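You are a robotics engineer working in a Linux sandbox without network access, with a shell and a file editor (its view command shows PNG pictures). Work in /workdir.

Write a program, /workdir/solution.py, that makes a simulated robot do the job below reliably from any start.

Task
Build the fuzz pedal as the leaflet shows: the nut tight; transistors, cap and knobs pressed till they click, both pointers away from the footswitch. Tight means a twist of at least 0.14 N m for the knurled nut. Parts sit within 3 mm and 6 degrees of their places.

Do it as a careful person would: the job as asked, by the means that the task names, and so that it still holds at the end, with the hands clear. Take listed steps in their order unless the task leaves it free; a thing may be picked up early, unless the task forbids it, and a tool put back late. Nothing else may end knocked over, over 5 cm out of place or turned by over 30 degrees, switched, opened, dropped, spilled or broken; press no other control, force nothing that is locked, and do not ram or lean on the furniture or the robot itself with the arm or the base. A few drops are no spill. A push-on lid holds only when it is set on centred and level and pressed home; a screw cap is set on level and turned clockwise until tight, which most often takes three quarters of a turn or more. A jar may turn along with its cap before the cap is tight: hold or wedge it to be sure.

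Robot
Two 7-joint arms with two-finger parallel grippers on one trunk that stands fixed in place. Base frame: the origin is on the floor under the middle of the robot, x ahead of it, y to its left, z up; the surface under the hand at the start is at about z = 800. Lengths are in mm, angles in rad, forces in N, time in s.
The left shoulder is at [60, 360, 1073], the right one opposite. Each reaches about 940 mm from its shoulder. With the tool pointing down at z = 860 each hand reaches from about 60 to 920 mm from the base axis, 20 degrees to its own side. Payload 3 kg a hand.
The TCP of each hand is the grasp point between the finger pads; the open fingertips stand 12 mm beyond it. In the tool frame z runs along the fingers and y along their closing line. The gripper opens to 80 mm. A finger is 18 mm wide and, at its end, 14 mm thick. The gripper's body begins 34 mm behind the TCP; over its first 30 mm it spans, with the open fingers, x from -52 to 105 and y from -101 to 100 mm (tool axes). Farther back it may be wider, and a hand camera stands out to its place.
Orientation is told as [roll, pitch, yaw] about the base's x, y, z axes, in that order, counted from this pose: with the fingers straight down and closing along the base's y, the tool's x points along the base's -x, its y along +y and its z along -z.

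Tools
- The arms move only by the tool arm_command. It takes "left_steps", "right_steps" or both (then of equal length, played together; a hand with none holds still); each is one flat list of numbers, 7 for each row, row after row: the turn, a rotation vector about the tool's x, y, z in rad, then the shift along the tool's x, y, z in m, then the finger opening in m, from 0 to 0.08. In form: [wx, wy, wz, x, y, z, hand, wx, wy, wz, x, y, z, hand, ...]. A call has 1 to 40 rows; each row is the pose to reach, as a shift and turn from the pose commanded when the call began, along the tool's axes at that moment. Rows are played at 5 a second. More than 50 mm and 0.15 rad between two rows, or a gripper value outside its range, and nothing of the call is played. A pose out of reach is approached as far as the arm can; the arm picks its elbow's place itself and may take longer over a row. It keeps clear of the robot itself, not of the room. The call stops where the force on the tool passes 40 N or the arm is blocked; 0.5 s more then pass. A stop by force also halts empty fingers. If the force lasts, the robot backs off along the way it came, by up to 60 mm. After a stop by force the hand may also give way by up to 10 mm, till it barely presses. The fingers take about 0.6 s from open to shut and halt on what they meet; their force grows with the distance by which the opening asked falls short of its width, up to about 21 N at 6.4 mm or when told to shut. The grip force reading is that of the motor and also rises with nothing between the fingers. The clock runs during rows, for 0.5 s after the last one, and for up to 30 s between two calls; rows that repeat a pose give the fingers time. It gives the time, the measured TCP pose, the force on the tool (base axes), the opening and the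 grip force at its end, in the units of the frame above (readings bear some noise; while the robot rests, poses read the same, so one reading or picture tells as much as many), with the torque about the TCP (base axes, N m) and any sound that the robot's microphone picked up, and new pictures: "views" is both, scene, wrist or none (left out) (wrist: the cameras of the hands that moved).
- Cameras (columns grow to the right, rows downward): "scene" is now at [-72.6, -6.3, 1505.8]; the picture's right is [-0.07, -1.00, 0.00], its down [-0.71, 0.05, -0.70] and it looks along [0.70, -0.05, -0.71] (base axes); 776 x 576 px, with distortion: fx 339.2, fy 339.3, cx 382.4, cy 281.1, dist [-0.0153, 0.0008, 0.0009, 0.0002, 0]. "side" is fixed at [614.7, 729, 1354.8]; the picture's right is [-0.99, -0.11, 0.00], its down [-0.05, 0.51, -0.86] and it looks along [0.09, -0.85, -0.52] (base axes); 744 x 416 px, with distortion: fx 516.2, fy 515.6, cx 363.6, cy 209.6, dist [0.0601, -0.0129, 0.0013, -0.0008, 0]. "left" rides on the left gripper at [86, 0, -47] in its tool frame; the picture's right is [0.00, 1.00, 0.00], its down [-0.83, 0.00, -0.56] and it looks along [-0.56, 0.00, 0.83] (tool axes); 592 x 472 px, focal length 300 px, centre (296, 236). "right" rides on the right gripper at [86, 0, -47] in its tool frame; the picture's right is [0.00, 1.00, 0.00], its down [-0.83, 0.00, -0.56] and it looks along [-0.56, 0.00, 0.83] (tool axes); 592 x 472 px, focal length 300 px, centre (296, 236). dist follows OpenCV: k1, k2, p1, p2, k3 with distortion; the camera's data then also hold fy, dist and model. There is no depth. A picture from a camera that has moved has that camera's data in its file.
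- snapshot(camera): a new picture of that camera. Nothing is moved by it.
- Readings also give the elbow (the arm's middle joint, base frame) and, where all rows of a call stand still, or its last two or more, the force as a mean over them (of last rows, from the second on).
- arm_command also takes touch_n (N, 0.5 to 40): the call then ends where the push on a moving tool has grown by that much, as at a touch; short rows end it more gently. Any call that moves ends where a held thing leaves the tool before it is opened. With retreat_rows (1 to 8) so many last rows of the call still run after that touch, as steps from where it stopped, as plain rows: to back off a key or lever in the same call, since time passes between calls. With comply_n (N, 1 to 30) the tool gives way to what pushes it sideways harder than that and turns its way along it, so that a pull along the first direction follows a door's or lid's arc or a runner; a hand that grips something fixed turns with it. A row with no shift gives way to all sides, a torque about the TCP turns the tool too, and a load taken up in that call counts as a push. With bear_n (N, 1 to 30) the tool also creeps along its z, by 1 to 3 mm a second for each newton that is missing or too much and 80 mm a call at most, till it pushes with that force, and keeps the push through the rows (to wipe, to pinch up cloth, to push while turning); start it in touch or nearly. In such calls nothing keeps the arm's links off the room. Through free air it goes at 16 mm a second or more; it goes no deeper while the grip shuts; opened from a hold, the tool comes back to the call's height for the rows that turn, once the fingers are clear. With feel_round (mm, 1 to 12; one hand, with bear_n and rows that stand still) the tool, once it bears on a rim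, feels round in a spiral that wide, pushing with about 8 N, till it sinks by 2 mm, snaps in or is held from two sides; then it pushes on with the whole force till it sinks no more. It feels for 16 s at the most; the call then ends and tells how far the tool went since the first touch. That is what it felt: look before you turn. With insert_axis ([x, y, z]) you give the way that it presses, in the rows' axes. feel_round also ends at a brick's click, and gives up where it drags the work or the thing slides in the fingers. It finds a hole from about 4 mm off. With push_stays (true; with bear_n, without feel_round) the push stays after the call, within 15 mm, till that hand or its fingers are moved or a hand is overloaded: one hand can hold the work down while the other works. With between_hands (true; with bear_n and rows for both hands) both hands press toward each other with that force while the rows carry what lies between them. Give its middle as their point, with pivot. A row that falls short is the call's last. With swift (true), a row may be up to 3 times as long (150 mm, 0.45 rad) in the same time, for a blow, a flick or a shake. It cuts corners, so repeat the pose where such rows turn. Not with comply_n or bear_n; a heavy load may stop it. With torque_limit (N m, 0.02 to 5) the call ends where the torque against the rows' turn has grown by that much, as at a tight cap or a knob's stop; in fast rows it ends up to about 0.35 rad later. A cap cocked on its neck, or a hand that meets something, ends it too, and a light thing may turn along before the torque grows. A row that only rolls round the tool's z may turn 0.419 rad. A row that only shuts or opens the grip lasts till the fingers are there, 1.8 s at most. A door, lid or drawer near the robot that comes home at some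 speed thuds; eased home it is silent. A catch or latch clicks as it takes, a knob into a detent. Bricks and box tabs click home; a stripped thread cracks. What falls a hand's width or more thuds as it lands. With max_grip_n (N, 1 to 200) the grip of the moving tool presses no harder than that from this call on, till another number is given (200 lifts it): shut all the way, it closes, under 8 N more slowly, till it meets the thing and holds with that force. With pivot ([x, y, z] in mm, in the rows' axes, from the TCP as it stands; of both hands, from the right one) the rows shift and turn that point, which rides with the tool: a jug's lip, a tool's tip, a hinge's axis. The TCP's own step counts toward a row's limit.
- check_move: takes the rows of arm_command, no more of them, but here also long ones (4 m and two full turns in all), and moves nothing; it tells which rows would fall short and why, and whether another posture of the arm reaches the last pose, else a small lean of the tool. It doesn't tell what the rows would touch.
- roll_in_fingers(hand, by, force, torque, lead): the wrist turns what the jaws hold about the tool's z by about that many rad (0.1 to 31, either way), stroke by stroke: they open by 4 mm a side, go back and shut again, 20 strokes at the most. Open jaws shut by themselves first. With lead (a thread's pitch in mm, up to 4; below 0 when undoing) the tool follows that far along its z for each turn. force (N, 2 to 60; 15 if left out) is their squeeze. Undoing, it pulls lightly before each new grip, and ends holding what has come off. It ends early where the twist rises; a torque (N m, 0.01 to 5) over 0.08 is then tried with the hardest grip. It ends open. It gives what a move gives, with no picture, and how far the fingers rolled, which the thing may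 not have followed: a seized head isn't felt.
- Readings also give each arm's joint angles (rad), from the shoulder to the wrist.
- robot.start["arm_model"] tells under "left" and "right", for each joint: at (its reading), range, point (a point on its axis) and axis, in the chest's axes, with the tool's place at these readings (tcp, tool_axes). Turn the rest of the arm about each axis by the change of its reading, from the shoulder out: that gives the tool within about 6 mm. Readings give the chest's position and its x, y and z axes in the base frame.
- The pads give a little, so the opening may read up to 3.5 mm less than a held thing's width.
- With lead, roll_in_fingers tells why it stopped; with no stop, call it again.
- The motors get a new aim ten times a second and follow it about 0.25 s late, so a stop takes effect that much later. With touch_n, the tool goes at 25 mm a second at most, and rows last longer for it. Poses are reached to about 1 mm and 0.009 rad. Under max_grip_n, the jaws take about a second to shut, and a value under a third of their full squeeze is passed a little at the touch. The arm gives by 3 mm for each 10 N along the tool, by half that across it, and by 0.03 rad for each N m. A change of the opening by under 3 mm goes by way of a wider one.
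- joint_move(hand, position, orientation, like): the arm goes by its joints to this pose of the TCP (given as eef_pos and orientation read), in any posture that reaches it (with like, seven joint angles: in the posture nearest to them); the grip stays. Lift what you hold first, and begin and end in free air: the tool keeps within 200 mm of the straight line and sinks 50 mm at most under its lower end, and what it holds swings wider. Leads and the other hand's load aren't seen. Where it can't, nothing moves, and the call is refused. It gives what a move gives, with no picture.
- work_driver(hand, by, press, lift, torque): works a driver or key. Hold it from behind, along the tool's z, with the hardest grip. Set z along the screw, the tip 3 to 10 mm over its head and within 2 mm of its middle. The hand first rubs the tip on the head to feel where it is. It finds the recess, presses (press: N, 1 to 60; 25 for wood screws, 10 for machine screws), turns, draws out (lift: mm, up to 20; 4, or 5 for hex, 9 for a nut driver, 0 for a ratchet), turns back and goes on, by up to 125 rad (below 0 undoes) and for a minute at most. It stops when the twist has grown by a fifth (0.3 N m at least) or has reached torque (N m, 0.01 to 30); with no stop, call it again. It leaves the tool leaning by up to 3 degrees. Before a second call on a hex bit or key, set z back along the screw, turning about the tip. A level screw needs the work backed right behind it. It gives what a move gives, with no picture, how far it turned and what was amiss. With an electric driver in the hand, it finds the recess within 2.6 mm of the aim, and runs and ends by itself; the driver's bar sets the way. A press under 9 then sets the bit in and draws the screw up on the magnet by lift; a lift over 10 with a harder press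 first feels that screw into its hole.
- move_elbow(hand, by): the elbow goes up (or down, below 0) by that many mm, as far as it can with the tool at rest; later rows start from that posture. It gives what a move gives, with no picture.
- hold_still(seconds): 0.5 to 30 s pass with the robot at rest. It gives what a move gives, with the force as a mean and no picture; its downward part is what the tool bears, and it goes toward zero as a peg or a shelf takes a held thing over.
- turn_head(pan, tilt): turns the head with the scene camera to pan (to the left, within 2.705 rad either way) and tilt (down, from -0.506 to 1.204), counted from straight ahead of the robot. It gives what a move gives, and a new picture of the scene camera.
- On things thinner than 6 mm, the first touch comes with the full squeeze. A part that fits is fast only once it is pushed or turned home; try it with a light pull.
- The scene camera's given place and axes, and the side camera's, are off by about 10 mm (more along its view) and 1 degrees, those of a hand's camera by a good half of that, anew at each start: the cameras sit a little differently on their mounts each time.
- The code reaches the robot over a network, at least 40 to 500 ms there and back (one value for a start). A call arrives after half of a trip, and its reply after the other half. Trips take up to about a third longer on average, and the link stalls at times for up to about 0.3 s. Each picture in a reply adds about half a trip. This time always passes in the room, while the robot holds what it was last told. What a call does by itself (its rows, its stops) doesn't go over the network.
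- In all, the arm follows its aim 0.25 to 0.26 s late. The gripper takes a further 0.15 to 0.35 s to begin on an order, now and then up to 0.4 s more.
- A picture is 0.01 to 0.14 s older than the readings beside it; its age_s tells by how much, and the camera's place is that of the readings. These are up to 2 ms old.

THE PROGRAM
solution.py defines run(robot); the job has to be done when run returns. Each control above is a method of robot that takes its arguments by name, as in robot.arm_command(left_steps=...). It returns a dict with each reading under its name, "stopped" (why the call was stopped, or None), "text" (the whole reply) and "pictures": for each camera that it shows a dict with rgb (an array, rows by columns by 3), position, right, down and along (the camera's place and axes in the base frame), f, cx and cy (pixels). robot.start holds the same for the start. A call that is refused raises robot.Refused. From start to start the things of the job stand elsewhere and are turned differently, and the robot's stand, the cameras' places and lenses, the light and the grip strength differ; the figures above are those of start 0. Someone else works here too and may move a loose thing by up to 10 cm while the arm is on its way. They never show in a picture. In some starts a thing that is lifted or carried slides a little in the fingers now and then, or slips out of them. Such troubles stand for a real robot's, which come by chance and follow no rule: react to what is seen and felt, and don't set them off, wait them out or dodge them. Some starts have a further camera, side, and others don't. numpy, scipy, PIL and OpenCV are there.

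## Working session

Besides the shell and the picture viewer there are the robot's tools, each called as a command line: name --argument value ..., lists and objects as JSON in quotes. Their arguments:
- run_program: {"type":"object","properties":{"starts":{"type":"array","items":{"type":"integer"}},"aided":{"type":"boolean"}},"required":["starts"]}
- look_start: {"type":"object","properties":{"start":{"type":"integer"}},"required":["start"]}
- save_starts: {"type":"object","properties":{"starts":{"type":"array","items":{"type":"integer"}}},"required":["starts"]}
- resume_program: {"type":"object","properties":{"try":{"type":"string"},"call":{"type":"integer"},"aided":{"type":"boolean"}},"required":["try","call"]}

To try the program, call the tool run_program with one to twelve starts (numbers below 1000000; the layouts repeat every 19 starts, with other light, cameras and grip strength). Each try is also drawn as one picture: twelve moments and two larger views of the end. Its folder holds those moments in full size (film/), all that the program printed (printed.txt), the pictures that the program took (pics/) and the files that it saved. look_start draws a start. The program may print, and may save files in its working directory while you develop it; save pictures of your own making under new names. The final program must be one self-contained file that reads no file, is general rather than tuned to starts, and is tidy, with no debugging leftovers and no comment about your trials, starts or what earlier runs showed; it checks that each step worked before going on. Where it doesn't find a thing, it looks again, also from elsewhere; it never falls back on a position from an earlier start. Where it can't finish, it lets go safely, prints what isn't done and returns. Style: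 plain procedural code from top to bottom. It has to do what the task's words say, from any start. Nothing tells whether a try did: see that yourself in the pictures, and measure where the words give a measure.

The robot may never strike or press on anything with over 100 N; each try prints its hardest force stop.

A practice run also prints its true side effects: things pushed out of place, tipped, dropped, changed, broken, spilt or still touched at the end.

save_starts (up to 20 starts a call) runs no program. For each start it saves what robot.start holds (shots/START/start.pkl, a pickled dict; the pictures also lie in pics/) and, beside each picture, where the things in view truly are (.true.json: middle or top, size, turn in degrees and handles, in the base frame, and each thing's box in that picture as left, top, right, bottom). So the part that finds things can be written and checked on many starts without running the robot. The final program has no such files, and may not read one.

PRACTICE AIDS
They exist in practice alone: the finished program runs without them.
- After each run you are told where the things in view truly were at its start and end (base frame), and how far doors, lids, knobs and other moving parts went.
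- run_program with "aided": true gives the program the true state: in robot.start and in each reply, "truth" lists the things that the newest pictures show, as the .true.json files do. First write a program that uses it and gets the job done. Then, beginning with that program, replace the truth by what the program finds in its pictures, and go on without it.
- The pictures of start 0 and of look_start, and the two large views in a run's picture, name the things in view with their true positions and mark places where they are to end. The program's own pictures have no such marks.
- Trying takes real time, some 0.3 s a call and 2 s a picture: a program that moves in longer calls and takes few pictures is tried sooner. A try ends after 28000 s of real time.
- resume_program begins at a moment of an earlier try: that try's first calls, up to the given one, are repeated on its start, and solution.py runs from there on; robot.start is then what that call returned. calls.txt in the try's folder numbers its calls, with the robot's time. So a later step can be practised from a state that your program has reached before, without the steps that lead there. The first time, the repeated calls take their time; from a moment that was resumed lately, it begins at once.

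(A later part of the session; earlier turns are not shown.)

run_program --starts '[356,338,363,328,329,330,331,332,333,334,335,336]'

```text
start 356: the program ran to its end; ended at 3172 s after 1214 calls; force stops 0; side effects: none; picture: runs/047_start356/film.png
truly, at the start (base frame, mm): fuzz circuit board middle [759.0, -50.0, 840.0], turned -90.0 degrees; nine volt battery middle [896.0, -50.0, 808.0], turned 81.0 degrees; pedal cover middle [715.0, 155.0, 829.0], turned -90.0 degrees; germanium transistor middle [877.0, -175.0, 806.0], turned 135.0 degrees; germanium transistor middle [591.0, 112.0, 808.0], turned -84.0 degrees; knurled nut middle [763.0, 255.0, 817.0], turned 46.0 degrees; footswitch cap middle [601.0, -116.0, 806.0], turned -40.0 degrees; pointer knob middle [721.0, 333.0, 808.0], turned -56.0 degrees; pointer knob middle [592.0, -29.0, 810.0], turned -72.0 degrees; fuzz pedal leaflet middle [715.0, -435.0, 933.0], turned -90.0 degrees; pedal base middle [715.0, 50.0, 846.0], turned -90.0 degrees; jack plug middle [868.0, -250.0, 807.0], turned -90.0 degrees; jack plug middle [868.0, -210.0, 807.0], turned -90.0 degrees; hook-up wire middle [860.0, 238.0, 802.0], turned -90.0 degrees; pedal work board middle [715.0, 50.0, 810.0], turned -90.0 degrees; cell tester middle [900.0, -370.0, 814.0], turned -90.0 degrees
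truly, at the end (base frame, mm): fuzz circuit board middle [747.0, 50.0, 846.0], turned -89.0 degrees; nine volt battery middle [690.0, -125.0, 820.0], turned -35.0 degrees; pedal cover middle [715.0, 155.0, 829.0], turned -90.0 degrees; germanium transistor middle [888.0, -189.0, 806.0], turned -91.0 degrees; germanium transistor middle [731.0, 64.0, 843.0], turned -119.0 degrees; knurled nut middle [763.0, 255.0, 817.0], turned 46.0 degrees; footswitch cap middle [601.0, -116.0, 806.0], turned -40.0 degrees; pointer knob middle [721.0, 333.0, 808.0], turned -56.0 degrees; pointer knob middle [592.0, -29.0, 810.0], turned -72.0 degrees
truly, parts that move: cable tester test button slides from 0 (shut) to 3 (open) mm: -0 at the start, -0 to -0 on the way, -0 at the end; cable tester out socket turns from 0 (shut) to 30 (open) degrees: 0 at the start, 0 to 0 on the way, 0 at the end; cable tester in socket turns from 0 (shut) to 30 (open) degrees: 0 at the start, 0 to 0 on the way, 0 at the end; cell tester test button slides from 0 (shut) to 3 (open) mm: -0 at the start, -0 to -0 on the way, -0 at the end; soldering station heat knob turns from 0 (shut) to 120 (open) degrees: 0 at the start, 0 to 0 on the way, 0 at the end; valve tester heater knob turns from 0 (shut) to 120 (open) degrees: 0 at the start, 0 to 0 on the way, 0 at the end; soldering station power switch turns from -7 (shut) to 7 (open) degrees: -7 at the start, -7 to -7 on the way, -7 at the end
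Stopped, as the transistor 2 could not be fitted. Not done: transistor 2, battery, cover, nut, cap, cream knob, blue knob.

start 338: the program ran to its end; ended at 1492 s after 901 calls; force stops 0; side effects: none; picture: runs/047_start338/film.png
truly, at the start (base frame, mm): fuzz circuit board middle [760.0, -50.0, 840.0], turned -90.0 degrees; nine volt battery middle [919.0, -82.0, 816.0], turned 68.0 degrees; pedal cover middle [814.0, 205.0, 829.0], turned -7.0 degrees; germanium transistor middle [682.0, -181.0, 820.0], turned 168.0 degrees; germanium transistor middle [730.0, -182.0, 820.0], turned 125.0 degrees; knurled nut middle [706.0, 234.0, 817.0], turned -171.0 degrees; footswitch cap middle [605.0, 48.0, 812.0], turned 122.0 degrees; pointer knob middle [720.0, 281.0, 820.0], turned -1.0 degrees; pointer knob middle [830.0, 14.0, 810.0], turned 99.0 degrees; pedal base middle [715.0, 50.0, 846.0], turned -90.0 degrees; fuzz pedal leaflet middle [715.0, -435.0, 933.0], turned -90.0 degrees; pedal work board middle [715.0, 50.0, 810.0], turned -90.0 degrees; hook-up wire middle [860.0, 238.0, 802.0], turned -90.0 degrees; cable tester out socket middle [922.0, 120.0, 841.0], turned to 0.0 degrees (shut 0.0, open 30.0)
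truly, at the end (base frame, mm): fuzz circuit board middle [746.0, 47.0, 846.0], turned -91.0 degrees; nine volt battery middle [685.0, 48.0, 828.0], turned -91.0 degrees; pedal cover middle [712.0, 48.0, 837.0], turned -91.0 degrees; germanium transistor middle [731.0, 62.0, 837.0], turned 119.0 degrees; knurled nut middle [653.0, 49.0, 859.0], turned -174.0 degrees; footswitch cap middle [653.0, 49.0, 878.0], turned 52.0 degrees; pointer knob middle [768.0, 61.0, 864.0], turned -90.0 degrees; pointer knob middle [767.0, 32.0, 864.0], turned -93.0 degrees
truly, parts that move: cable tester out socket turns from 0 (shut) to 30 (open) degrees: 0 at the start, 0 to 0 on the way, 0 at the end; cable tester test button slides from 0 (shut) to 3 (open) mm: -0 at the start, -0 to -0 on the way, -0 at the end; cable tester in socket turns from 0 (shut) to 30 (open) degrees: 0 at the start, 0 to 0 on the way, 0 at the end
The pedal is built.

start 363: the program ran to its end; ended at 1126 s after 678 calls; force stops 1, the hardest at 40 N; side effects: none; picture: runs/047_start363/film.png
truly, at the start (base frame, mm): fuzz circuit board middle [809.0, -150.0, 840.0], turned -90.0 degrees; nine volt battery middle [680.0, -166.0, 820.0], turned -108.0 degrees; pedal cover middle [718.0, 158.0, 829.0], turned -16.0 degrees; germanium transistor middle [942.0, -172.0, 805.0], turned -20.0 degrees; germanium transistor middle [717.0, -107.0, 820.0], turned 179.0 degrees; knurled nut middle [890.0, -56.0, 805.0], turned 175.0 degrees; footswitch cap middle [644.0, -272.0, 806.0], turned 57.0 degrees; pointer knob middle [642.0, -5.0, 808.0], turned -126.0 degrees; pointer knob middle [807.0, 234.0, 808.0], turned 87.0 degrees; pedal base middle [765.0, -50.0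, 846.0], turned -90.0 degrees; pedal work board middle [765.0, -50.0, 810.0], turned -90.0 degrees
truly, at the end (base frame, mm): fuzz circuit board middle [796.0, -48.0, 846.0], turned -88.0 degrees; nine volt battery middle [736.0, -51.0, 828.0], turned -88.0 degrees; pedal cover middle [763.0, -49.0, 837.0], turned -88.0 degrees; germanium transistor middle [780.0, -34.0, 838.0], turned 111.0 degrees; knurled nut middle [704.0, -50.0, 859.0], turned 171.0 degrees; footswitch cap middle [704.0, -50.0, 878.0], turned 122.0 degrees; pointer knob middle [817.0, -33.0, 864.0], turned -86.0 degrees; pointer knob middle [818.0, -62.0, 864.0], turned -89.0 degrees
truly, parts that move: cable tester out socket turns from 0 (shut) to 30 (open) degrees: 0 at the start, 0 to 0 on the way, 0 at the end; cable tester test button slides from 0 (shut) to 3 (open) mm: -0 at the start, -0 to -0 on the way, -0 at the end; cable tester in socket turns from 0 (shut) to 30 (open) degrees: 0 at the start, 0 to 0 on the way, 0 at the end
The pedal is built.

start 328: the program ran to its end; ended at 1392 s after 762 calls; force stops 0; side effects: none; picture: runs/047_start328/film.png
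truly, at the start (base frame, mm): fuzz circuit board middle [709.0, -50.0, 840.0], turned -90.0 degrees; nine volt battery middle [835.0, -107.0, 816.0], turned 27.0 degrees; pedal cover middle [569.0, -107.0, 829.0], turned -175.0 degrees; germanium transistor middle [542.0, 164.0, 808.0], turned 89.0 degrees; germanium transistor middle [554.0, 47.0, 808.0], turned -89.0 degrees; knurled nut middle [549.0, 328.0, 805.0], turned 17.0 degrees; footswitch cap middle [684.0, -147.0, 818.0], turned 27.0 degrees; pointer knob middle [783.0, 318.0, 808.0], turned 73.0 degrees; pointer knob middle [726.0, 329.0, 808.0], turned -89.0 degrees; fuzz pedal leaflet middle [665.0, -435.0, 933.0], turned -90.0 degrees; jack plug middle [818.0, -210.0, 807.0], turned -90.0 degrees; jack plug middle [818.0, -250.0, 807.0], turned -90.0 degrees; pedal base middle [665.0, 50.0, 846.0], turned -90.0 degrees; pedal work board middle [665.0, 50.0, 810.0], turned -90.0 degrees; jack plug middle [844.0, -89.0, 807.0], turned -78.0 degrees; jack plug middle [835.0, -50.0, 807.0], turned -78.0 degrees
truly, at the end (base frame, mm): fuzz circuit board middle [699.0, 48.0, 846.0], turned -92.0 degrees; pedal cover middle [667.0, 48.0, 837.0], turned -91.0 degrees; germanium transistor middle [684.0, 63.0, 837.0], turned -176.0 degrees; germanium transistor middle [683.0, 35.0, 837.0], turned -20.0 degrees; knurled nut middle [606.0, 50.0, 859.0], turned -76.0 degrees; footswitch cap middle [606.0, 50.0, 878.0], turned -175.0 degrees; pointer knob middle [721.0, 62.0, 864.0], turned -91.0 degrees; pointer knob middle [720.0, 33.0, 864.0], turned -91.0 degrees; fuzz pedal leaflet middle [665.0, -435.0, 933.0], turned -90.0 degrees
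truly, parts that move: cable tester out socket turns from 0 (shut) to 30 (open) degrees: 0 at the start, 0 to 0 on the way, 0 at the end; cable tester test button slides from 0 (shut) to 3 (open) mm: -0 at the start, -0 to -0 on the way, -0 at the end; cable tester in socket turns from 0 (shut) to 30 (open) degrees: 0 at the start, 0 to 0 on the way, 0 at the end
The pedal is built.

start 329: the program ran to its end; ended at 3542 s after 1638 calls; force stops 0; side effects: none; picture: runs/047_start329/film.png
truly, at the start (base frame, mm): fuzz circuit board middle [709.0, -150.0, 840.0], turned -90.0 degrees; nine volt battery middle [631.0, -230.0, 820.0], turned -91.0 degrees; pedal cover middle [665.0, 55.0, 829.0], turned -90.0 degrees; germanium transistor middle [619.0, -103.0, 820.0], turned -170.0 degrees; germanium transistor middle [550.0, -172.0, 808.0], turned -40.0 degrees; knurled nut middle [793.0, 67.0, 805.0], turned -48.0 degrees; footswitch cap middle [572.0, -258.0, 818.0], turned -173.0 degrees; pointer knob middle [795.0, 117.0, 810.0], turned -100.0 degrees; pointer knob middle [778.0, -4.0, 813.0], turned -134.0 degrees; hook-up wire middle [810.0, 138.0, 802.0], turned -89.0 degrees; soldering iron middle [915.0, 270.0, 848.0], turned -90.0 degrees; pedal base middle [665.0, -50.0, 846.0], turned -90.0 degrees; fuzz pedal leaflet middle [665.0, -535.0, 933.0], turned -90.0 degrees; pedal circuit board middle [865.0, 140.0, 810.0], turned -90.0 degrees; pedal work board middle [665.0, -50.0, 810.0], turned -90.0 degrees; iron stand middle [905.0, 270.0, 827.0], turned -90.0 degrees
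truly, at the end (base frame, mm): fuzz circuit board middle [697.0, -49.0, 846.0], turned -90.0 degrees; nine volt battery middle [637.0, -49.0, 828.0], turned -90.0 degrees; pedal cover middle [665.0, -49.0, 837.0], turned -90.0 degrees; germanium transistor middle [682.0, -35.0, 837.0], turned -61.0 degrees; germanium transistor middle [682.0, -63.0, 837.0], turned 21.0 degrees; knurled nut middle [605.0, -49.0, 859.0], turned 136.0 degrees; footswitch cap middle [605.0, -49.0, 878.0], turned -81.0 degrees; pointer knob middle [630.0, -7.0, 826.0], turned -65.0 degrees; pointer knob middle [779.0, -5.0, 813.0], turned -135.0 degrees; fuzz pedal leaflet middle [665.0, -535.0, 933.0], turned -90.0 degrees
truly, parts that move: cable tester out socket turns from 0 (shut) to 30 (open) degrees: 0 at the start, 0 to 0 on the way, 0 at the end; cable tester test button slides from 0 (shut) to 3 (open) mm: -0 at the start, -0 to -0 on the way, -0 at the end; cable tester in socket turns from 0 (shut) to 30 (open) degrees: 0 at the start, 0 to 0 on the way, 0 at the end; soldering station heat knob turns from 0 (shut) to 120 (open) degrees: 0 at the start, 0 to 0 on the way, 0 at the end
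Stopped, as the cream knob could not be fitted. Not done: cream knob, blue knob.

start 330: the program ran to its end; ended at 1748 s after 830 calls; force stops 0; side effects: none; picture: runs/047_start330/film.png
truly, at the start (base frame, mm): fuzz circuit board middle [659.0, -200.0, 840.0], turned -90.0 degrees; nine volt battery middle [739.0, -306.0, 808.0], turned 71.0 degrees; pedal cover middle [615.0, 5.0, 829.0], turned -90.0 degrees; germanium transistor middle [611.0, 60.0, 820.0], turned 160.0 degrees; germanium transistor middle [580.0, -268.0, 820.0], turned 130.0 degrees; knurled nut middle [506.0, 26.0, 811.0], turned -80.0 degrees; footswitch cap middle [661.0, -346.0, 818.0], turned -9.0 degrees; pointer knob middle [653.0, 134.0, 820.0], turned 166.0 degrees; pointer knob middle [728.0, -5.0, 814.0], turned 130.0 degrees; pedal base middle [615.0, -100.0, 846.0], turned -90.0 degrees; pedal work board middle [615.0, -100.0, 810.0], turned -90.0 degrees; hook-up wire middle [760.0, 88.0, 802.0], turned -90.0 degrees; fuzz pedal leaflet middle [615.0, -585.0, 933.0], turned -90.0 degrees; soldering iron middle [865.0, 220.0, 848.0], turned -90.0 degrees; pedal circuit board middle [815.0, 90.0, 810.0], turned -90.0 degrees; cable tester out socket middle [822.0, -30.0, 841.0], turned to 0.0 degrees (shut 0.0, open 30.0)
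truly, at the end (base frame, mm): fuzz circuit board middle [648.0, -99.0, 846.0], turned -91.0 degrees; nine volt battery middle [587.0, -98.0, 828.0], turned -91.0 degrees; pedal cover middle [616.0, -98.0, 837.0], turned -91.0 degrees; germanium transistor middle [632.0, -113.0, 837.0], turned -140.0 degrees; knurled nut middle [555.0, -98.0, 859.0], turned -63.0 degrees; footswitch cap middle [555.0, -98.0, 878.0], turned -28.0 degrees; pointer knob middle [669.0, -85.0, 864.0], turned -92.0 degrees; pointer knob middle [669.0, -114.0, 864.0], turned -90.0 degrees; fuzz pedal leaflet middle [615.0, -585.0, 933.0], turned -90.0 degrees
truly, parts that move: cable tester out socket turns from 0 (shut) to 30 (open) degrees: 0 at the start, 0 to 0 on the way, 0 at the end; cable tester test button slides from 0 (shut) to 3 (open) mm: -0 at the start, -0 to -0 on the way, -0 at the end; cable tester in socket turns from 0 (shut) to 30 (open) degrees: 0 at the start, 0 to 0 on the way, 0 at the end
The pedal is built.

start 331: the program ran to its end; ended at 1004 s after 601 calls; force stops 0; side effects: none; picture: runs/047_start331/film.png
truly, at the start (base frame, mm): fuzz circuit board middle [760.0, -200.0, 840.0], turned -90.0 degrees; nine volt battery middle [632.0, 115.0, 820.0], turned -85.0 degrees; pedal cover middle [780.0, 113.0, 829.0], turned -96.0 degrees; germanium transistor middle [616.0, -277.0, 820.0], turned -138.0 degrees; germanium transistor middle [788.0, -265.0, 820.0], turned -32.0 degrees; knurled nut middle [845.0, -100.0, 805.0], turned -139.0 degrees; footswitch cap middle [716.0, -273.0, 818.0], turned 162.0 degrees; pointer knob middle [604.0, 174.0, 808.0], turned -69.0 degrees; pointer knob middle [857.0, 47.0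, 808.0], turned -158.0 degrees; fuzz pedal leaflet middle [715.0, -585.0, 933.0], turned -90.0 degrees; pedal base middle [715.0, -100.0, 846.0], turned -90.0 degrees; pedal work board middle [715.0, -100.0, 810.0], turned -90.0 degrees; jack plug middle [868.0, -360.0, 807.0], turned -90.0 degrees; jack plug middle [868.0, -265.0, 807.0], turned -90.0 degrees; jack plug middle [868.0, -400.0, 807.0], turned -90.0 degrees; jack plug middle [868.0, -225.0, 807.0], turned -90.0 degrees
truly, at the end (base frame, mm): fuzz circuit board middle [747.0, -98.0, 846.0], turned -89.0 degrees; nine volt battery middle [688.0, -99.0, 828.0], turned -90.0 degrees; pedal cover middle [715.0, -98.0, 837.0], turned -90.0 degrees; germanium transistor middle [732.0, -113.0, 838.0], turned -65.0 degrees; germanium transistor middle [732.0, -85.0, 838.0], turned -168.0 degrees; knurled nut middle [655.0, -99.0, 859.0], turned -86.0 degrees; footswitch cap middle [655.0, -99.0, 878.0], turned -40.0 degrees; pointer knob middle [769.0, -84.0, 864.0], turned -88.0 degrees; pointer knob middle [769.0, -113.0, 864.0], turned -90.0 degrees
truly, parts that move: cable tester out socket turns from 0 (shut) to 30 (open) degrees: 0 at the start, 0 to 0 on the way, 0 at the end; cable tester test button slides from 0 (shut) to 3 (open) mm: -0 at the start, -0 to -0 on the way, -0 at the end; cable tester in socket turns from 0 (shut) to 30 (open) degrees: 0 at the start, 0 to 0 on the way, 0 at the end
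The pedal is built.

start 332: the program ran to its end; ended at 3428 s after 1850 calls; force stops 0; side effects: none; picture: runs/047_start332/film.png
truly, at the start (base frame, mm): fuzz circuit board middle [759.0, -100.0, 840.0], turned -90.0 degrees; nine volt battery middle [829.0, -117.0, 819.0], turned -88.0 degrees; pedal cover middle [669.0, 164.0, 829.0], turned -26.0 degrees; germanium transistor middle [661.0, -235.0, 820.0], turned -99.0 degrees; germanium transistor middle [636.0, -133.0, 820.0], turned -150.0 degrees; knurled nut middle [851.0, 128.0, 805.0], turned 38.0 degrees; footswitch cap middle [810.0, -176.0, 818.0], turned -153.0 degrees; pointer knob middle [603.0, -23.0, 808.0], turned -160.0 degrees; pointer knob middle [837.0, 241.0, 808.0], turned -133.0 degrees; fuzz pedal leaflet middle [715.0, -485.0, 933.0], turned -90.0 degrees; pedal base middle [715.0, 0.0, 846.0], turned -90.0 degrees; pedal work board middle [715.0, 0.0, 810.0], turned -90.0 degrees; jack plug middle [868.0, -260.0, 807.0], turned -90.0 degrees; jack plug middle [868.0, -165.0, 807.0], turned -90.0 degrees; jack plug middle [868.0, -300.0, 807.0], turned -90.0 degrees; jack plug middle [868.0, -125.0, 807.0], turned -90.0 degrees
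truly, at the end (base frame, mm): fuzz circuit board middle [746.0, 3.0, 846.0], turned -88.0 degrees; nine volt battery middle [685.0, 0.0, 828.0], turned -88.0 degrees; pedal cover middle [715.0, 2.0, 837.0], turned -88.0 degrees; germanium transistor middle [732.0, -12.0, 838.0], turned -145.0 degrees; germanium transistor middle [730.0, 16.0, 837.0], turned -20.0 degrees; knurled nut middle [654.0, -1.0, 859.0], turned 28.0 degrees; footswitch cap middle [654.0, -1.0, 878.0], turned -101.0 degrees; pointer knob middle [767.0, 18.0, 864.0], turned -88.0 degrees; pointer knob middle [768.0, -11.0, 864.0], turned -88.0 degrees
truly, parts that move: cable tester test button slides from 0 (shut) to 3 (open) mm: -0 at the start, -0 to -0 on the way, -0 at the end; cable tester out socket turns from 0 (shut) to 30 (open) degrees: 0 at the start, 0 to 0 on the way, 0 at the end; cable tester in socket turns from 0 (shut) to 30 (open) degrees: 0 at the start, 0 to 0 on the way, 0 at the end; valve tester heater knob turns from 0 (shut) to 120 (open) degrees: 0 at the start, 0 to 0 on the way, 0 at the end; cell tester test button slides from 0 (shut) to 3 (open) mm: -0 at the start, -0 to -0 on the way, -0 at the end; valve tester test button slides from 0 (shut) to 3 (open) mm: -0 at the start, -0 to -0 on the way, -0 at the end
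The pedal is built.

start 333: the program ran to its end; ended at 1380 s after 826 calls; force stops 0; side effects: none; picture: runs/047_start333/film.png
truly, at the start (base frame, mm): fuzz circuit board middle [759.0, -200.0, 840.0], turned -90.0 degrees; nine volt battery middle [610.0, -282.0, 819.0], turned 170.0 degrees; pedal cover middle [673.0, 80.0, 829.0], turned -83.0 degrees; germanium transistor middle [835.0, -179.0, 808.0], turned -71.0 degrees; germanium transistor middle [730.0, -311.0, 820.0], turned -176.0 degrees; knurled nut middle [850.0, -72.0, 805.0], turned -73.0 degrees; footswitch cap middle [592.0, -177.0, 806.0], turned -160.0 degrees; pointer knob middle [828.0, 39.0, 814.0], turned 44.0 degrees; pointer knob middle [783.0, 157.0, 820.0], turned 53.0 degrees; pedal base middle [715.0, -100.0, 846.0], turned -90.0 degrees; pedal work board middle [715.0, -100.0, 810.0], turned -90.0 degrees; fuzz pedal leaflet middle [715.0, -585.0, 933.0], turned -90.0 degrees; hook-up wire middle [860.0, 88.0, 802.0], turned -90.0 degrees
truly, at the end (base frame, mm): fuzz circuit board middle [748.0, -99.0, 846.0], turned -88.0 degrees; nine volt battery middle [687.0, -99.0, 828.0], turned -90.0 degrees; pedal cover middle [715.0, -97.0, 837.0], turned -90.0 degrees; germanium transistor middle [733.0, -113.0, 838.0], turned -119.0 degrees; germanium transistor middle [732.0, -85.0, 837.0], turned -109.0 degrees; knurled nut middle [655.0, -99.0, 859.0], turned -13.0 degrees; footswitch cap middle [655.0, -98.0, 880.0], turned 82.0 degrees; pointer knob middle [769.0, -84.0, 864.0], turned -88.0 degrees; pointer knob middle [770.0, -113.0, 864.0], turned -92.0 degrees
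truly, parts that move: cable tester out socket turns from 0 (shut) to 30 (open) degrees: 0 at the start, 0 to 0 on the way, 0 at the end; cable tester test button slides from 0 (shut) to 3 (open) mm: -0 at the start, -0 to -0 on the way, -0 at the end; cable tester in socket turns from 0 (shut) to 30 (open) degrees: 0 at the start, 0 to 0 on the way, 0 at the end
The pedal is built.

start 334: the program ran to its end; ended at 1369 s after 738 calls; force stops 0; side effects: none; picture: runs/047_start334/film.png
truly, at the start (base frame, mm): fuzz circuit board middle [660.0, -150.0, 840.0], turned -90.0 degrees; nine volt battery middle [588.0, -279.0, 820.0], turned 163.0 degrees; pedal cover middle [574.0, 53.0, 829.0], turned 110.0 degrees; germanium transistor middle [495.0, -92.0, 808.0], turned 33.0 degrees; germanium transistor middle [759.0, 21.0, 808.0], turned 75.0 degrees; knurled nut middle [579.0, -136.0, 817.0], turned 166.0 degrees; footswitch cap middle [749.0, -129.0, 806.0], turned 164.0 degrees; pointer knob middle [502.0, 184.0, 813.0], turned 162.0 degrees; pointer knob middle [728.0, 198.0, 808.0], turned 63.0 degrees; pedal base middle [615.0, -50.0, 846.0], turned -90.0 degrees; pedal work board middle [615.0, -50.0, 810.0], turned -90.0 degrees; fuzz pedal leaflet middle [615.0, -535.0, 933.0], turned -90.0 degrees; jack plug middle [768.0, -215.0, 807.0], turned -90.0 degrees; jack plug middle [768.0, -310.0, 807.0], turned -90.0 degrees; jack plug middle [768.0, -175.0, 807.0], turned -90.0 degrees; jack plug middle [768.0, -350.0, 807.0], turned -90.0 degrees
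truly, at the end (base frame, mm): fuzz circuit board middle [647.0, -50.0, 846.0], turned -89.0 degrees; nine volt battery middle [586.0, -51.0, 828.0], turned -89.0 degrees; pedal cover middle [615.0, -51.0, 837.0], turned -89.0 degrees; germanium transistor middle [632.0, -36.0, 837.0], turned -128.0 degrees; germanium transistor middle [632.0, -64.0, 837.0], turned 142.0 degrees; knurled nut middle [555.0, -52.0, 859.0], turned 159.0 degrees; footswitch cap middle [555.0, -51.0, 880.0], turned -66.0 degrees; pointer knob middle [669.0, -35.0, 864.0], turned -87.0 degrees; pointer knob middle [669.0, -64.0, 864.0], turned -90.0 degrees; fuzz pedal leaflet middle [615.0, -535.0, 933.0], turned -90.0 degrees
truly, parts that move: cable tester out socket turns from 0 (shut) to 30 (open) degrees: 0 at the start, 0 to 0 on the way, 0 at the end; cable tester test button slides from 0 (shut) to 3 (open) mm: -0 at the start, -0 to -0 on the way, -0 at the end; cable tester in socket turns from 0 (shut) to 30 (open) degrees: 0 at the start, 0 to 0 on the way, 0 at the end
The pedal is built.

start 335: the program ran to its end; ended at 1614 s after 968 calls; force stops 0; side effects: none; picture: runs/047_start335/film.png
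truly, at the start (base frame, mm): fuzz circuit board middle [759.0, -150.0, 840.0], turned -90.0 degrees; nine volt battery middle [589.0, -162.0, 813.0], turned -107.0 degrees; pedal cover middle [715.0, 55.0, 829.0], turned -90.0 degrees; germanium transistor middle [846.0, 34.0, 808.0], turned 65.0 degrees; germanium transistor middle [847.0, -268.0, 808.0], turned -2.0 degrees; knurled nut middle [844.0, -106.0, 805.0], turned 109.0 degrees; footswitch cap middle [598.0, -277.0, 806.0], turned 31.0 degrees; pointer knob middle [597.0, 137.0, 808.0], turned -28.0 degrees; pointer knob middle [603.0, -15.0, 808.0], turned -40.0 degrees; hook-up wire middle [860.0, 138.0, 802.0], turned -90.0 degrees; pedal base middle [715.0, -50.0, 846.0], turned -90.0 degrees; soldering iron middle [965.0, 270.0, 848.0], turned -90.0 degrees; fuzz pedal leaflet middle [715.0, -535.0, 933.0], turned -90.0 degrees; pedal work board middle [715.0, -50.0, 810.0], turned -90.0 degrees; pedal circuit board middle [915.0, 140.0, 810.0], turned -90.0 degrees
truly, at the end (base frame, mm): fuzz circuit board middle [749.0, -48.0, 846.0], turned -90.0 degrees; nine volt battery middle [688.0, -46.0, 828.0], turned -91.0 degrees; pedal cover middle [717.0, -48.0, 837.0], turned -91.0 degrees; germanium transistor middle [733.0, -62.0, 837.0], turned -100.0 degrees; knurled nut middle [656.0, -47.0, 859.0], turned -102.0 degrees; footswitch cap middle [656.0, -47.0, 878.0], turned 132.0 degrees; pointer knob middle [771.0, -34.0, 864.0], turned -90.0 degrees; pointer knob middle [770.0, -63.0, 864.0], turned -97.0 degrees
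truly, parts that move: cable tester out socket turns from 0 (shut) to 30 (open) degrees: 0 at the start, 0 to 0 on the way, 0 at the end; cable tester test button slides from 0 (shut) to 3 (open) mm: -0 at the start, -0 to -0 on the way, -0 at the end; cable tester in socket turns from 0 (shut) to 30 (open) degrees: 0 at the start, 0 to 0 on the way, 0 at the end
The pedal is built.
These have clicked home but look askew: blue knob.

start 336: the program ran to its end; ended at 1211 s after 701 calls; force stops 0; side effects: none; picture: runs/047_start336/film.png
truly, at the start (base frame, mm): fuzz circuit board middle [710.0, -100.0, 840.0], turned -90.0 degrees; nine volt battery middle [592.0, -235.0, 820.0], turned -31.0 degrees; pedal cover middle [737.0, 248.0, 829.0], turned 0.0 degrees; germanium transistor middle [617.0, 100.0, 820.0], turned -170.0 degrees; germanium transistor middle [773.0, -185.0, 808.0], turned -82.0 degrees; knurled nut middle [543.0, 37.0, 805.0], turned 116.0 degrees; footswitch cap middle [654.0, -162.0, 818.0], turned 45.0 degrees; pointer knob middle [777.0, 48.0, 814.0], turned -49.0 degrees; pointer knob middle [580.0, 197.0, 820.0], turned -118.0 degrees; pedal base middle [665.0, 0.0, 846.0], turned -90.0 degrees; hook-up wire middle [810.0, 188.0, 802.0], turned -90.0 degrees; pedal work board middle [665.0, 0.0, 810.0], turned -90.0 degrees; soldering iron middle [914.0, 320.0, 848.0], turned -90.0 degrees; pedal circuit board middle [865.0, 190.0, 810.0], turned -90.0 degrees; cable tester out socket middle [872.0, 70.0, 841.0], turned to 0.0 degrees (shut 0.0, open 30.0); fuzz pedal leaflet middle [665.0, -485.0, 933.0], turned -90.0 degrees
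truly, at the end (base frame, mm): fuzz circuit board middle [697.0, -1.0, 846.0], turned -92.0 degrees; nine volt battery middle [638.0, 1.0, 828.0], turned -92.0 degrees; pedal cover middle [666.0, 1.0, 837.0], turned -92.0 degrees; germanium transistor middle [682.0, 13.0, 838.0], turned 116.0 degrees; germanium transistor middle [681.0, -15.0, 838.0], turned 132.0 degrees; knurled nut middle [605.0, 2.0, 859.0], turned -106.0 degrees; footswitch cap middle [605.0, 2.0, 878.0], turned 138.0 degrees; pointer knob middle [719.0, 12.0, 864.0], turned -90.0 degrees; pointer knob middle [718.0, -17.0, 864.0], turned -91.0 degrees; fuzz pedal leaflet middle [665.0, -485.0, 933.0], turned -90.0 degrees
truly, parts that move: cable tester out socket turns from 0 (shut) to 30 (open) degrees: 0 at the start, 0 to 0 on the way, 0 at the end; cable tester test button slides from 0 (shut) to 3 (open) mm: -0 at the start, -0 to -0 on the way, -0 at the end; cable tester in socket turns from 0 (shut) to 30 (open) degrees: 0 at the start, 0 to 0 on the way, 0 at the end
The pedal is built.
```

```bash
cd /workdir && ls runs | tail -30 && wc -l src/*.py && W=160 dev/A 047_start356 047_start329 047_start335
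```

```text
043_start318
043_start322
043_start325
043_start344
044_start318
045_start308
046_start315
046_start316
046_start317
046_start319
046_start320
046_start321
046_start323
046_start324
046_start326
046_start327
046_start337
046_start341
047_start328
047_start329
047_start330
047_start331
047_start332
047_start333
047_start334
047_start335
047_start336
047_start338
047_start356
047_start363
   248 src/10_arm.py
   207 src/20_space.py
   175 src/30_survey.py
    99 src/40_models.py
   147 src/50_fit.py
   212 src/60_find.py
   207 src/65_track.py
   186 src/70_grasp.py
   365 src/80_handle.py
   157 src/90_main.py
  2003 total
== 047_start356
304 plan transistor 1 ('right', 'rest', 18.4, 15.0, 24, 50)
304 SHOVE transistor 1 right 72.4 [ 882. -144. 821.] [ 0.37 -0.35 -0.86] [ -2. -22. 0.]
329 GROUND stopped in row 3 (TOUCH [0.2, 0.0, -0.3] [-0.2 0.4 -0.7] 799.8
333 grip right 15.0 0.0 7.3
336 STEP fit_part transistor 1 1
357 locate transistor 1 [ 881.5 -190.2 805.4] tilt 95 yaw 100.6 [ 0.56 0.59 126.05] off [ 4.1 -14.6 0. ]
380 NO PLAN transistor 1 50.0
380 plan transistor 1 False
380 SHOVE transistor 1 right 86.3 [ 853. -182. 819.] [ 0.26 -0.45 -0.86] [ 19. -12. 0.]
380 STEP fit_part transistor 1 2
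547 NO PLAN transistor 1 50.0
547 plan transistor 1 False
547 SHOVE transistor 1 right 139.2 [ 861. -176. 819.] [ 0.27 -0.45 -0.85] [ 17. -15. 0.]
547 STEP fit_part transistor 1 3
769 NO PLAN transistor 2 50.0
769 plan transistor 2 False
769 SHOVE transistor 2 right 138.0 [ 859. -179. 819.] [ 0.27 -0.44 -0.85] [ 18. -13. 0.]
769 STEP fit_part transistor 2 1
914 NO PLAN transistor 2 50.0
914 plan transistor 2 False
914 SHOVE transistor 2 right 67.5 [899. -96. 824.] [ 0.49 0.1 -0.87] [-42. 35. 0.]
954 ASIDE battery 27.232492154972473
954 SHOVE battery right 66.5 [924. -67. 821.] [ 0.58 0.21 -0.79] [-43. 21. 0.]
991 set down battery [ -38.54 -164.5 2.52 0.65] 1.3 7
1013 STEP fit_part transistor 2 2
1029 locate transistor 2 [884.7 -81.3 808.7] tilt 41 yaw 84.3 [ 0.28 0.34 -15.77] off [-1.5 -5.6 -1.3]
1089 NO PLAN transistor 2 50.0
1089 plan transistor 2 False
1089 SHOVE transistor 2 right 137.4 [ 858. -193. 820.] [ 0.3 -0.47 -0.83] [22. -0. 0.]
1089 STEP fit_part transistor 2 3
1138 locate transistor 2 [ 901.7 -210.6 805.5] tilt 79 yaw -50.9 [ 0.56 0.35 69.79] off [-0. -0.4 -1.6]
1257 locate transistor 2 [935.7 -91.1 806.5] tilt 89 yaw -103.0 [ 0.48 0.17 -1.29] off [ 1.4 -0.4 -1.5]
1290 locate transistor 2 [ 921.4 -126.2 807.1] tilt 88 yaw 67.6 [0.5 0.18 6.94] off [ 0.8 -0.4 -1.1]
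1340 locate transistor 2 [930.5 206.9 808.8] tilt 23 yaw 113.5 [ 0.35 0.16 -39.05] off [ 1. -5.7 -3.9]
1354 STEP fit_part transistor 2 4
1426 NO PLAN transistor 2 50.0
1426 plan transistor 2 False
1426 SHOVE transistor 2 right 137.0 [ 860. -178. 819.] [ 0.27 -0.44 -0.86] [ 18. -13. 0.]
1426 STEP fit_part transistor 2 5
1567 locate transistor 2 [982.6 145.3 803.2] tilt 95 yaw -45.0 [ 0.51 0.27 -22.39] off [ 2.9 -0.6 -2.2]
1602 STEP fit_part transistor 2 6
1747 locate transistor 2 [ 901.7 -250.7 805.9] tilt 80 yaw -66.6 [ 0.53 0.33 55.8 ] off [-0.1 -0.2 -1. ]
1804 NO PLAN transistor 2 50.0
1804 plan transistor 2 False
1804 SHOVE transistor 2 right 690.1 [ 963. -365. 821.] [ 0.3 0. -0.95] [13. 17. 0.]
1804 STEP fit_part transistor 2 7
1946 locate transistor 2 [983.3 145.4 802.9] tilt 95 yaw -74.2 [ 0.46 0.25 -44.48] off [ 1.3 0.5 -0.5]
1978 STEP fit_part transistor 2 8
2114 locate transistor 2 [890.4 350.3 805.6] tilt 23 yaw 159.7 [ 0.27 0.86 118.16] off [-6.3 -6.5 -9. ]
2173 locate transistor 2 [ 861.1 -254. 809.1] tilt 74 yaw -107.2 [ 0.45 0.44 56.35] off [ 0.3 -2.4 -0.8]
2221 STEP fit_part transistor 2 9
2317 survey ['transistor 2']
2357 STEP fit_part transistor 2 10
2509 locate transistor 2 [ 861.4 -209.1 805.4] tilt 79 yaw 95.2 [ 0.39 0.26 -3.41] off [0.5 0.6 0.4]
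2554 STEP fit_part transistor 2 11
2698 locate transistor 2 [973.7 84. 817.9] tilt 125 yaw 38.8 [ 0.41 0.34 -37.33] off [-17.4 1.6 7.1]
2731 locate transistor 2 [974.6 83.1 817.1] tilt 124 yaw 43.2 [ 0.4 0.34 -39.14] off [-16.5 0.7 6.3]
2762 STEP fit_part transistor 2 12
2897 locate transistor 2 [ 972.2 -312.3 803.3] tilt 48 yaw -153.7 [ 0.49 0.33 39.69] off [ 2.5 -3.7 -3.8]
2942 locate transistor 2 [936.8 388.5 808. ] tilt 0 yaw -127.4 [ 0.19 0.8 55.8 ] off [ 0.8 -1.4 0. ]
2981 STEP fit_part transistor 2 13
3125 locate transistor 2 [976.6 10. 806.7] tilt 139 yaw -109.3 [ 0.41 0.27 -53.81] off [-9.9 -1.1 0.4]
3172 END the transistor 2 could not be fitted set()
== 047_start329
431 plan battery ('right', 'rest', 5.2, 25.6, 40, 1)
450 DROP battery [ 631. -229. 860.] 0.0
450 STEP fit_part battery 1
494 plan battery ('right', 'rest', 5.2, 25.6, 40, 0)
520 set down battery [-39.54 198.06 3.47 -0.02] 1.3 1
522 DROP battery [ 632. -230. 861.] 0.0
522 travel right stopped in row 1 (right hand): the held thing left the tool; the commanded pose is now the 435.7 [611. 143. 858.] [ 632. -231. 868.] [ 0.65 0.4
525 STEP fit_part battery 2
571 plan battery ('right', 'rest', 5.3, 25.6, 40, 7)
598 set down battery [-39.55 197.92 2.12 0.1 ] 1.3 1
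601 DROP battery [ 643. -229. 897.] 0.0
601 travel right stopped in row 2 (right hand): the held thing left the tool; the commanded pose is now the 508.5 [617. 161. 858.] [ 643. -230. 905.] [ 0.63 0.3
604 STEP fit_part battery 3
630 locate battery [ 649.8 -205.8 834.1] tilt 89 yaw -59.7 [ 0.17 0.12 -414. ] off [ 5.1 25. 14.2]
666 locate battery [ 657.6 -205.7 832.8] tilt 91 yaw 134.9 [ 0.15 0.04 -433.02] off [13. 25.1 13. ]
701 locate battery [638.6 -61.1 826.7] tilt 178 yaw -76.6 [ 0.33 0.81 528.18] off [ 2.1 15.7 -13.8]
912 DROP cover [665. 55. 869.] 0.0
912 STEP fit_part cover 1
1391 plan cream knob ('left', 'rest', 6.6, 19.8, 28, 7)
1411 set down cream knob [-46.38 89.83 1.14 0.85] 1.4 42
1419 DROP cream knob [672. 49. 870.] 0.1
1419 travel left stopped in row 28 (left hand): the held thing left the tool; the commanded pose is now the 115.3 [619. 42. 866.] [671. 56. 880.] [ 0.05 0.75 0.
1422 STEP fit_part cream knob 1
1478 plan cream knob ('left', 'rest', 6.0, 19.8, 31, 25)
1503 set down cream knob [-46.39 89.87 1.58 0.85] 0.7 19
1510 DROP cream knob [625. 31. 878.] 0.0
1510 travel left stopped in row 25 (left hand): the held thing left the tool; the commanded pose is now the 71.5 [618. 42. 865.] [622. 36. 888.] [0.26 0.52 0.15
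1512 STEP fit_part cream knob 2
1664 locate cream knob [ 803. -168.7 812.2] tilt 77 yaw 151.0 [ 0.32 0.12 -146.52] off [-1.3 4.7 -0.2]
1709 locate cream knob [ 486.5 -308.9 811.4] tilt 90 yaw -175.3 [ 0.34 0.46 24.86] off [-2.7 14.7 0.7]
1750 STEP fit_part cream knob 3
1799 locate cream knob [628.2 -4.8 828.7] tilt 43 yaw 160.1 [ 0.4 0.43 31.78] off [-0.2 -0.1 0.6]
1819 locate cream knob [643. -51.2 862.1] tilt 0 yaw 174.4 [ 0.29 0.4 -39.64] off [-8.1 -8.3 0. ]
1938 locate cream knob [ 804.8 -213.7 810.1] tilt 90 yaw -9.9 [ 0.31 0.12 -149.59] off [-0.8 -1.4 0.3]
1975 STEP fit_part cream knob 4
2072 survey ['cream knob']
2119 STEP fit_part cream knob 5
2211 survey ['cream knob']
2262 STEP fit_part cream knob 6
2368 survey ['cream knob']
2421 STEP fit_part cream knob 7
2510 survey ['cream knob']
2559 STEP fit_part cream knob 8
2706 locate cream knob [855.5 266. 812.7] tilt 100 yaw -121.1 [ 0.3 0.16 -128.9 ] off [ 5.6 -0.5 -5.3]
2754 STEP fit_part cream knob 9
2845 survey ['cream knob']
2894 STEP fit_part cream knob 10
2986 survey ['cream knob']
3036 STEP fit_part cream knob 11
3130 survey ['cream knob']
3180 STEP fit_part cream knob 12
3323 locate cream knob [590.3 362.3 813. ] tilt 140 yaw -95.5 [ 0.22 0.22 -163.16] off [-15.1 10.1 -0.8]
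3360 locate cream knob [589.9 362.9 812.5] tilt 136 yaw -101.5 [ 0.23 0.23 -148.47] off [-15.5 10.7 -1.4]
3403 STEP fit_part cream knob 13
3491 survey ['cream knob']
3542 END the cream knob could not be fitted set()
== 047_start335
304 inspect transistor 1 [-0.5 0.3 0.5] [ 12.1 -6.2 117.3] [ 0.57 0.83 169.17 0. ] False
304 STEP fit_part transistor 1 1
421 inspect transistor 1 [-0.7 0.3 1.3] [19.2 -3.4 96.6] [ 0.63 0.82 179.26 0. ] False
421 inspect transistor 2 [0.2 0.2 2.8] [ 0.3 -1.2 51.3] [ 0.66 0.83 187.44 0. ] False
421 STEP fit_part transistor 1 2
478 STEP fit_part transistor 2 1
488 locate transistor 2 [744.4 -65.9 837.3] tilt 127 yaw -160.2 [ 0.92 0.8 215.14] off [10.8 -2.2 -7.7]
499 plan transistor 2 ('left', 'pass', 3.2, 4.2, 18, 14)
525 grip left 4.2 0.0 29.8
528 STEP fit_part transistor 2 2
564 plan transistor 2 ('right', 'pass', 3.5, 4.2, 14, 15)
583 meeting [ 715.66 -10.31 1001.91 0. -0. 0. ] 0.2 0.0
599 offered [[0.05, 0.02, 1.0], [0.53, -0.38, 0.87]] [ 0.72 0.73 152.51 0.31]
605 taking None 0.58
687 inspect transistor 1 [-3.4 -1.4 -4.1] [ 17.8 16.1 131.8] [ 0.5 0.81 133.15 0. ] False
687 STEP fit_part transistor 1 3
718 inspect transistor 2 [-0.2 1.8 -2.1] [ 1.6 4.1 43.1] [ 0.61 0.72 147.17 0. ] False
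763 STEP fit_part transistor 2 3
787 STEP press_home transistor 2 1
847 plan battery ('left', 'rest', 6.0, 48.3, 62, 23)
878 set down battery [-38.72 198.5 1.85 0.77] 1.9 23
896 STEP fit_part battery 1
906 locate battery [688.2 158. 820.8] tilt 0 yaw -162.9 [ 0.64 0.78 786.48] off [-0.7 3.5 -4.4]
1437 DROP cream knob [758. -17. 895.] 0.0
1437 travel right stopped in row 11 (right hand): the held thing left the tool; the commanded pose is now th 28.1 [770. -33. 900.] [757. -16. 906.] [ 0.38 0.95 
1437 STEP fit_part cream knob 1
1581 in hand [-0.08 -0.18 0.07] [ 1.2 3.8 -6.5] [0.63 0.55 0.28 0.52 0.46] 17.2 [771.5 -64. 889.9]
1599 inspect blue knob [-0.1 0.7 -1.1] [-0.1 -0.6 -5.6] [ 0.68 0.84 455.59 0. ] False
1608 inspect blue knob [-0.1 0.8 -1.2] [-0.1 -0.8 -5.8] [ 0.69 0.84 457.98 0. ] False
1614 END None {'blue knob'}
```

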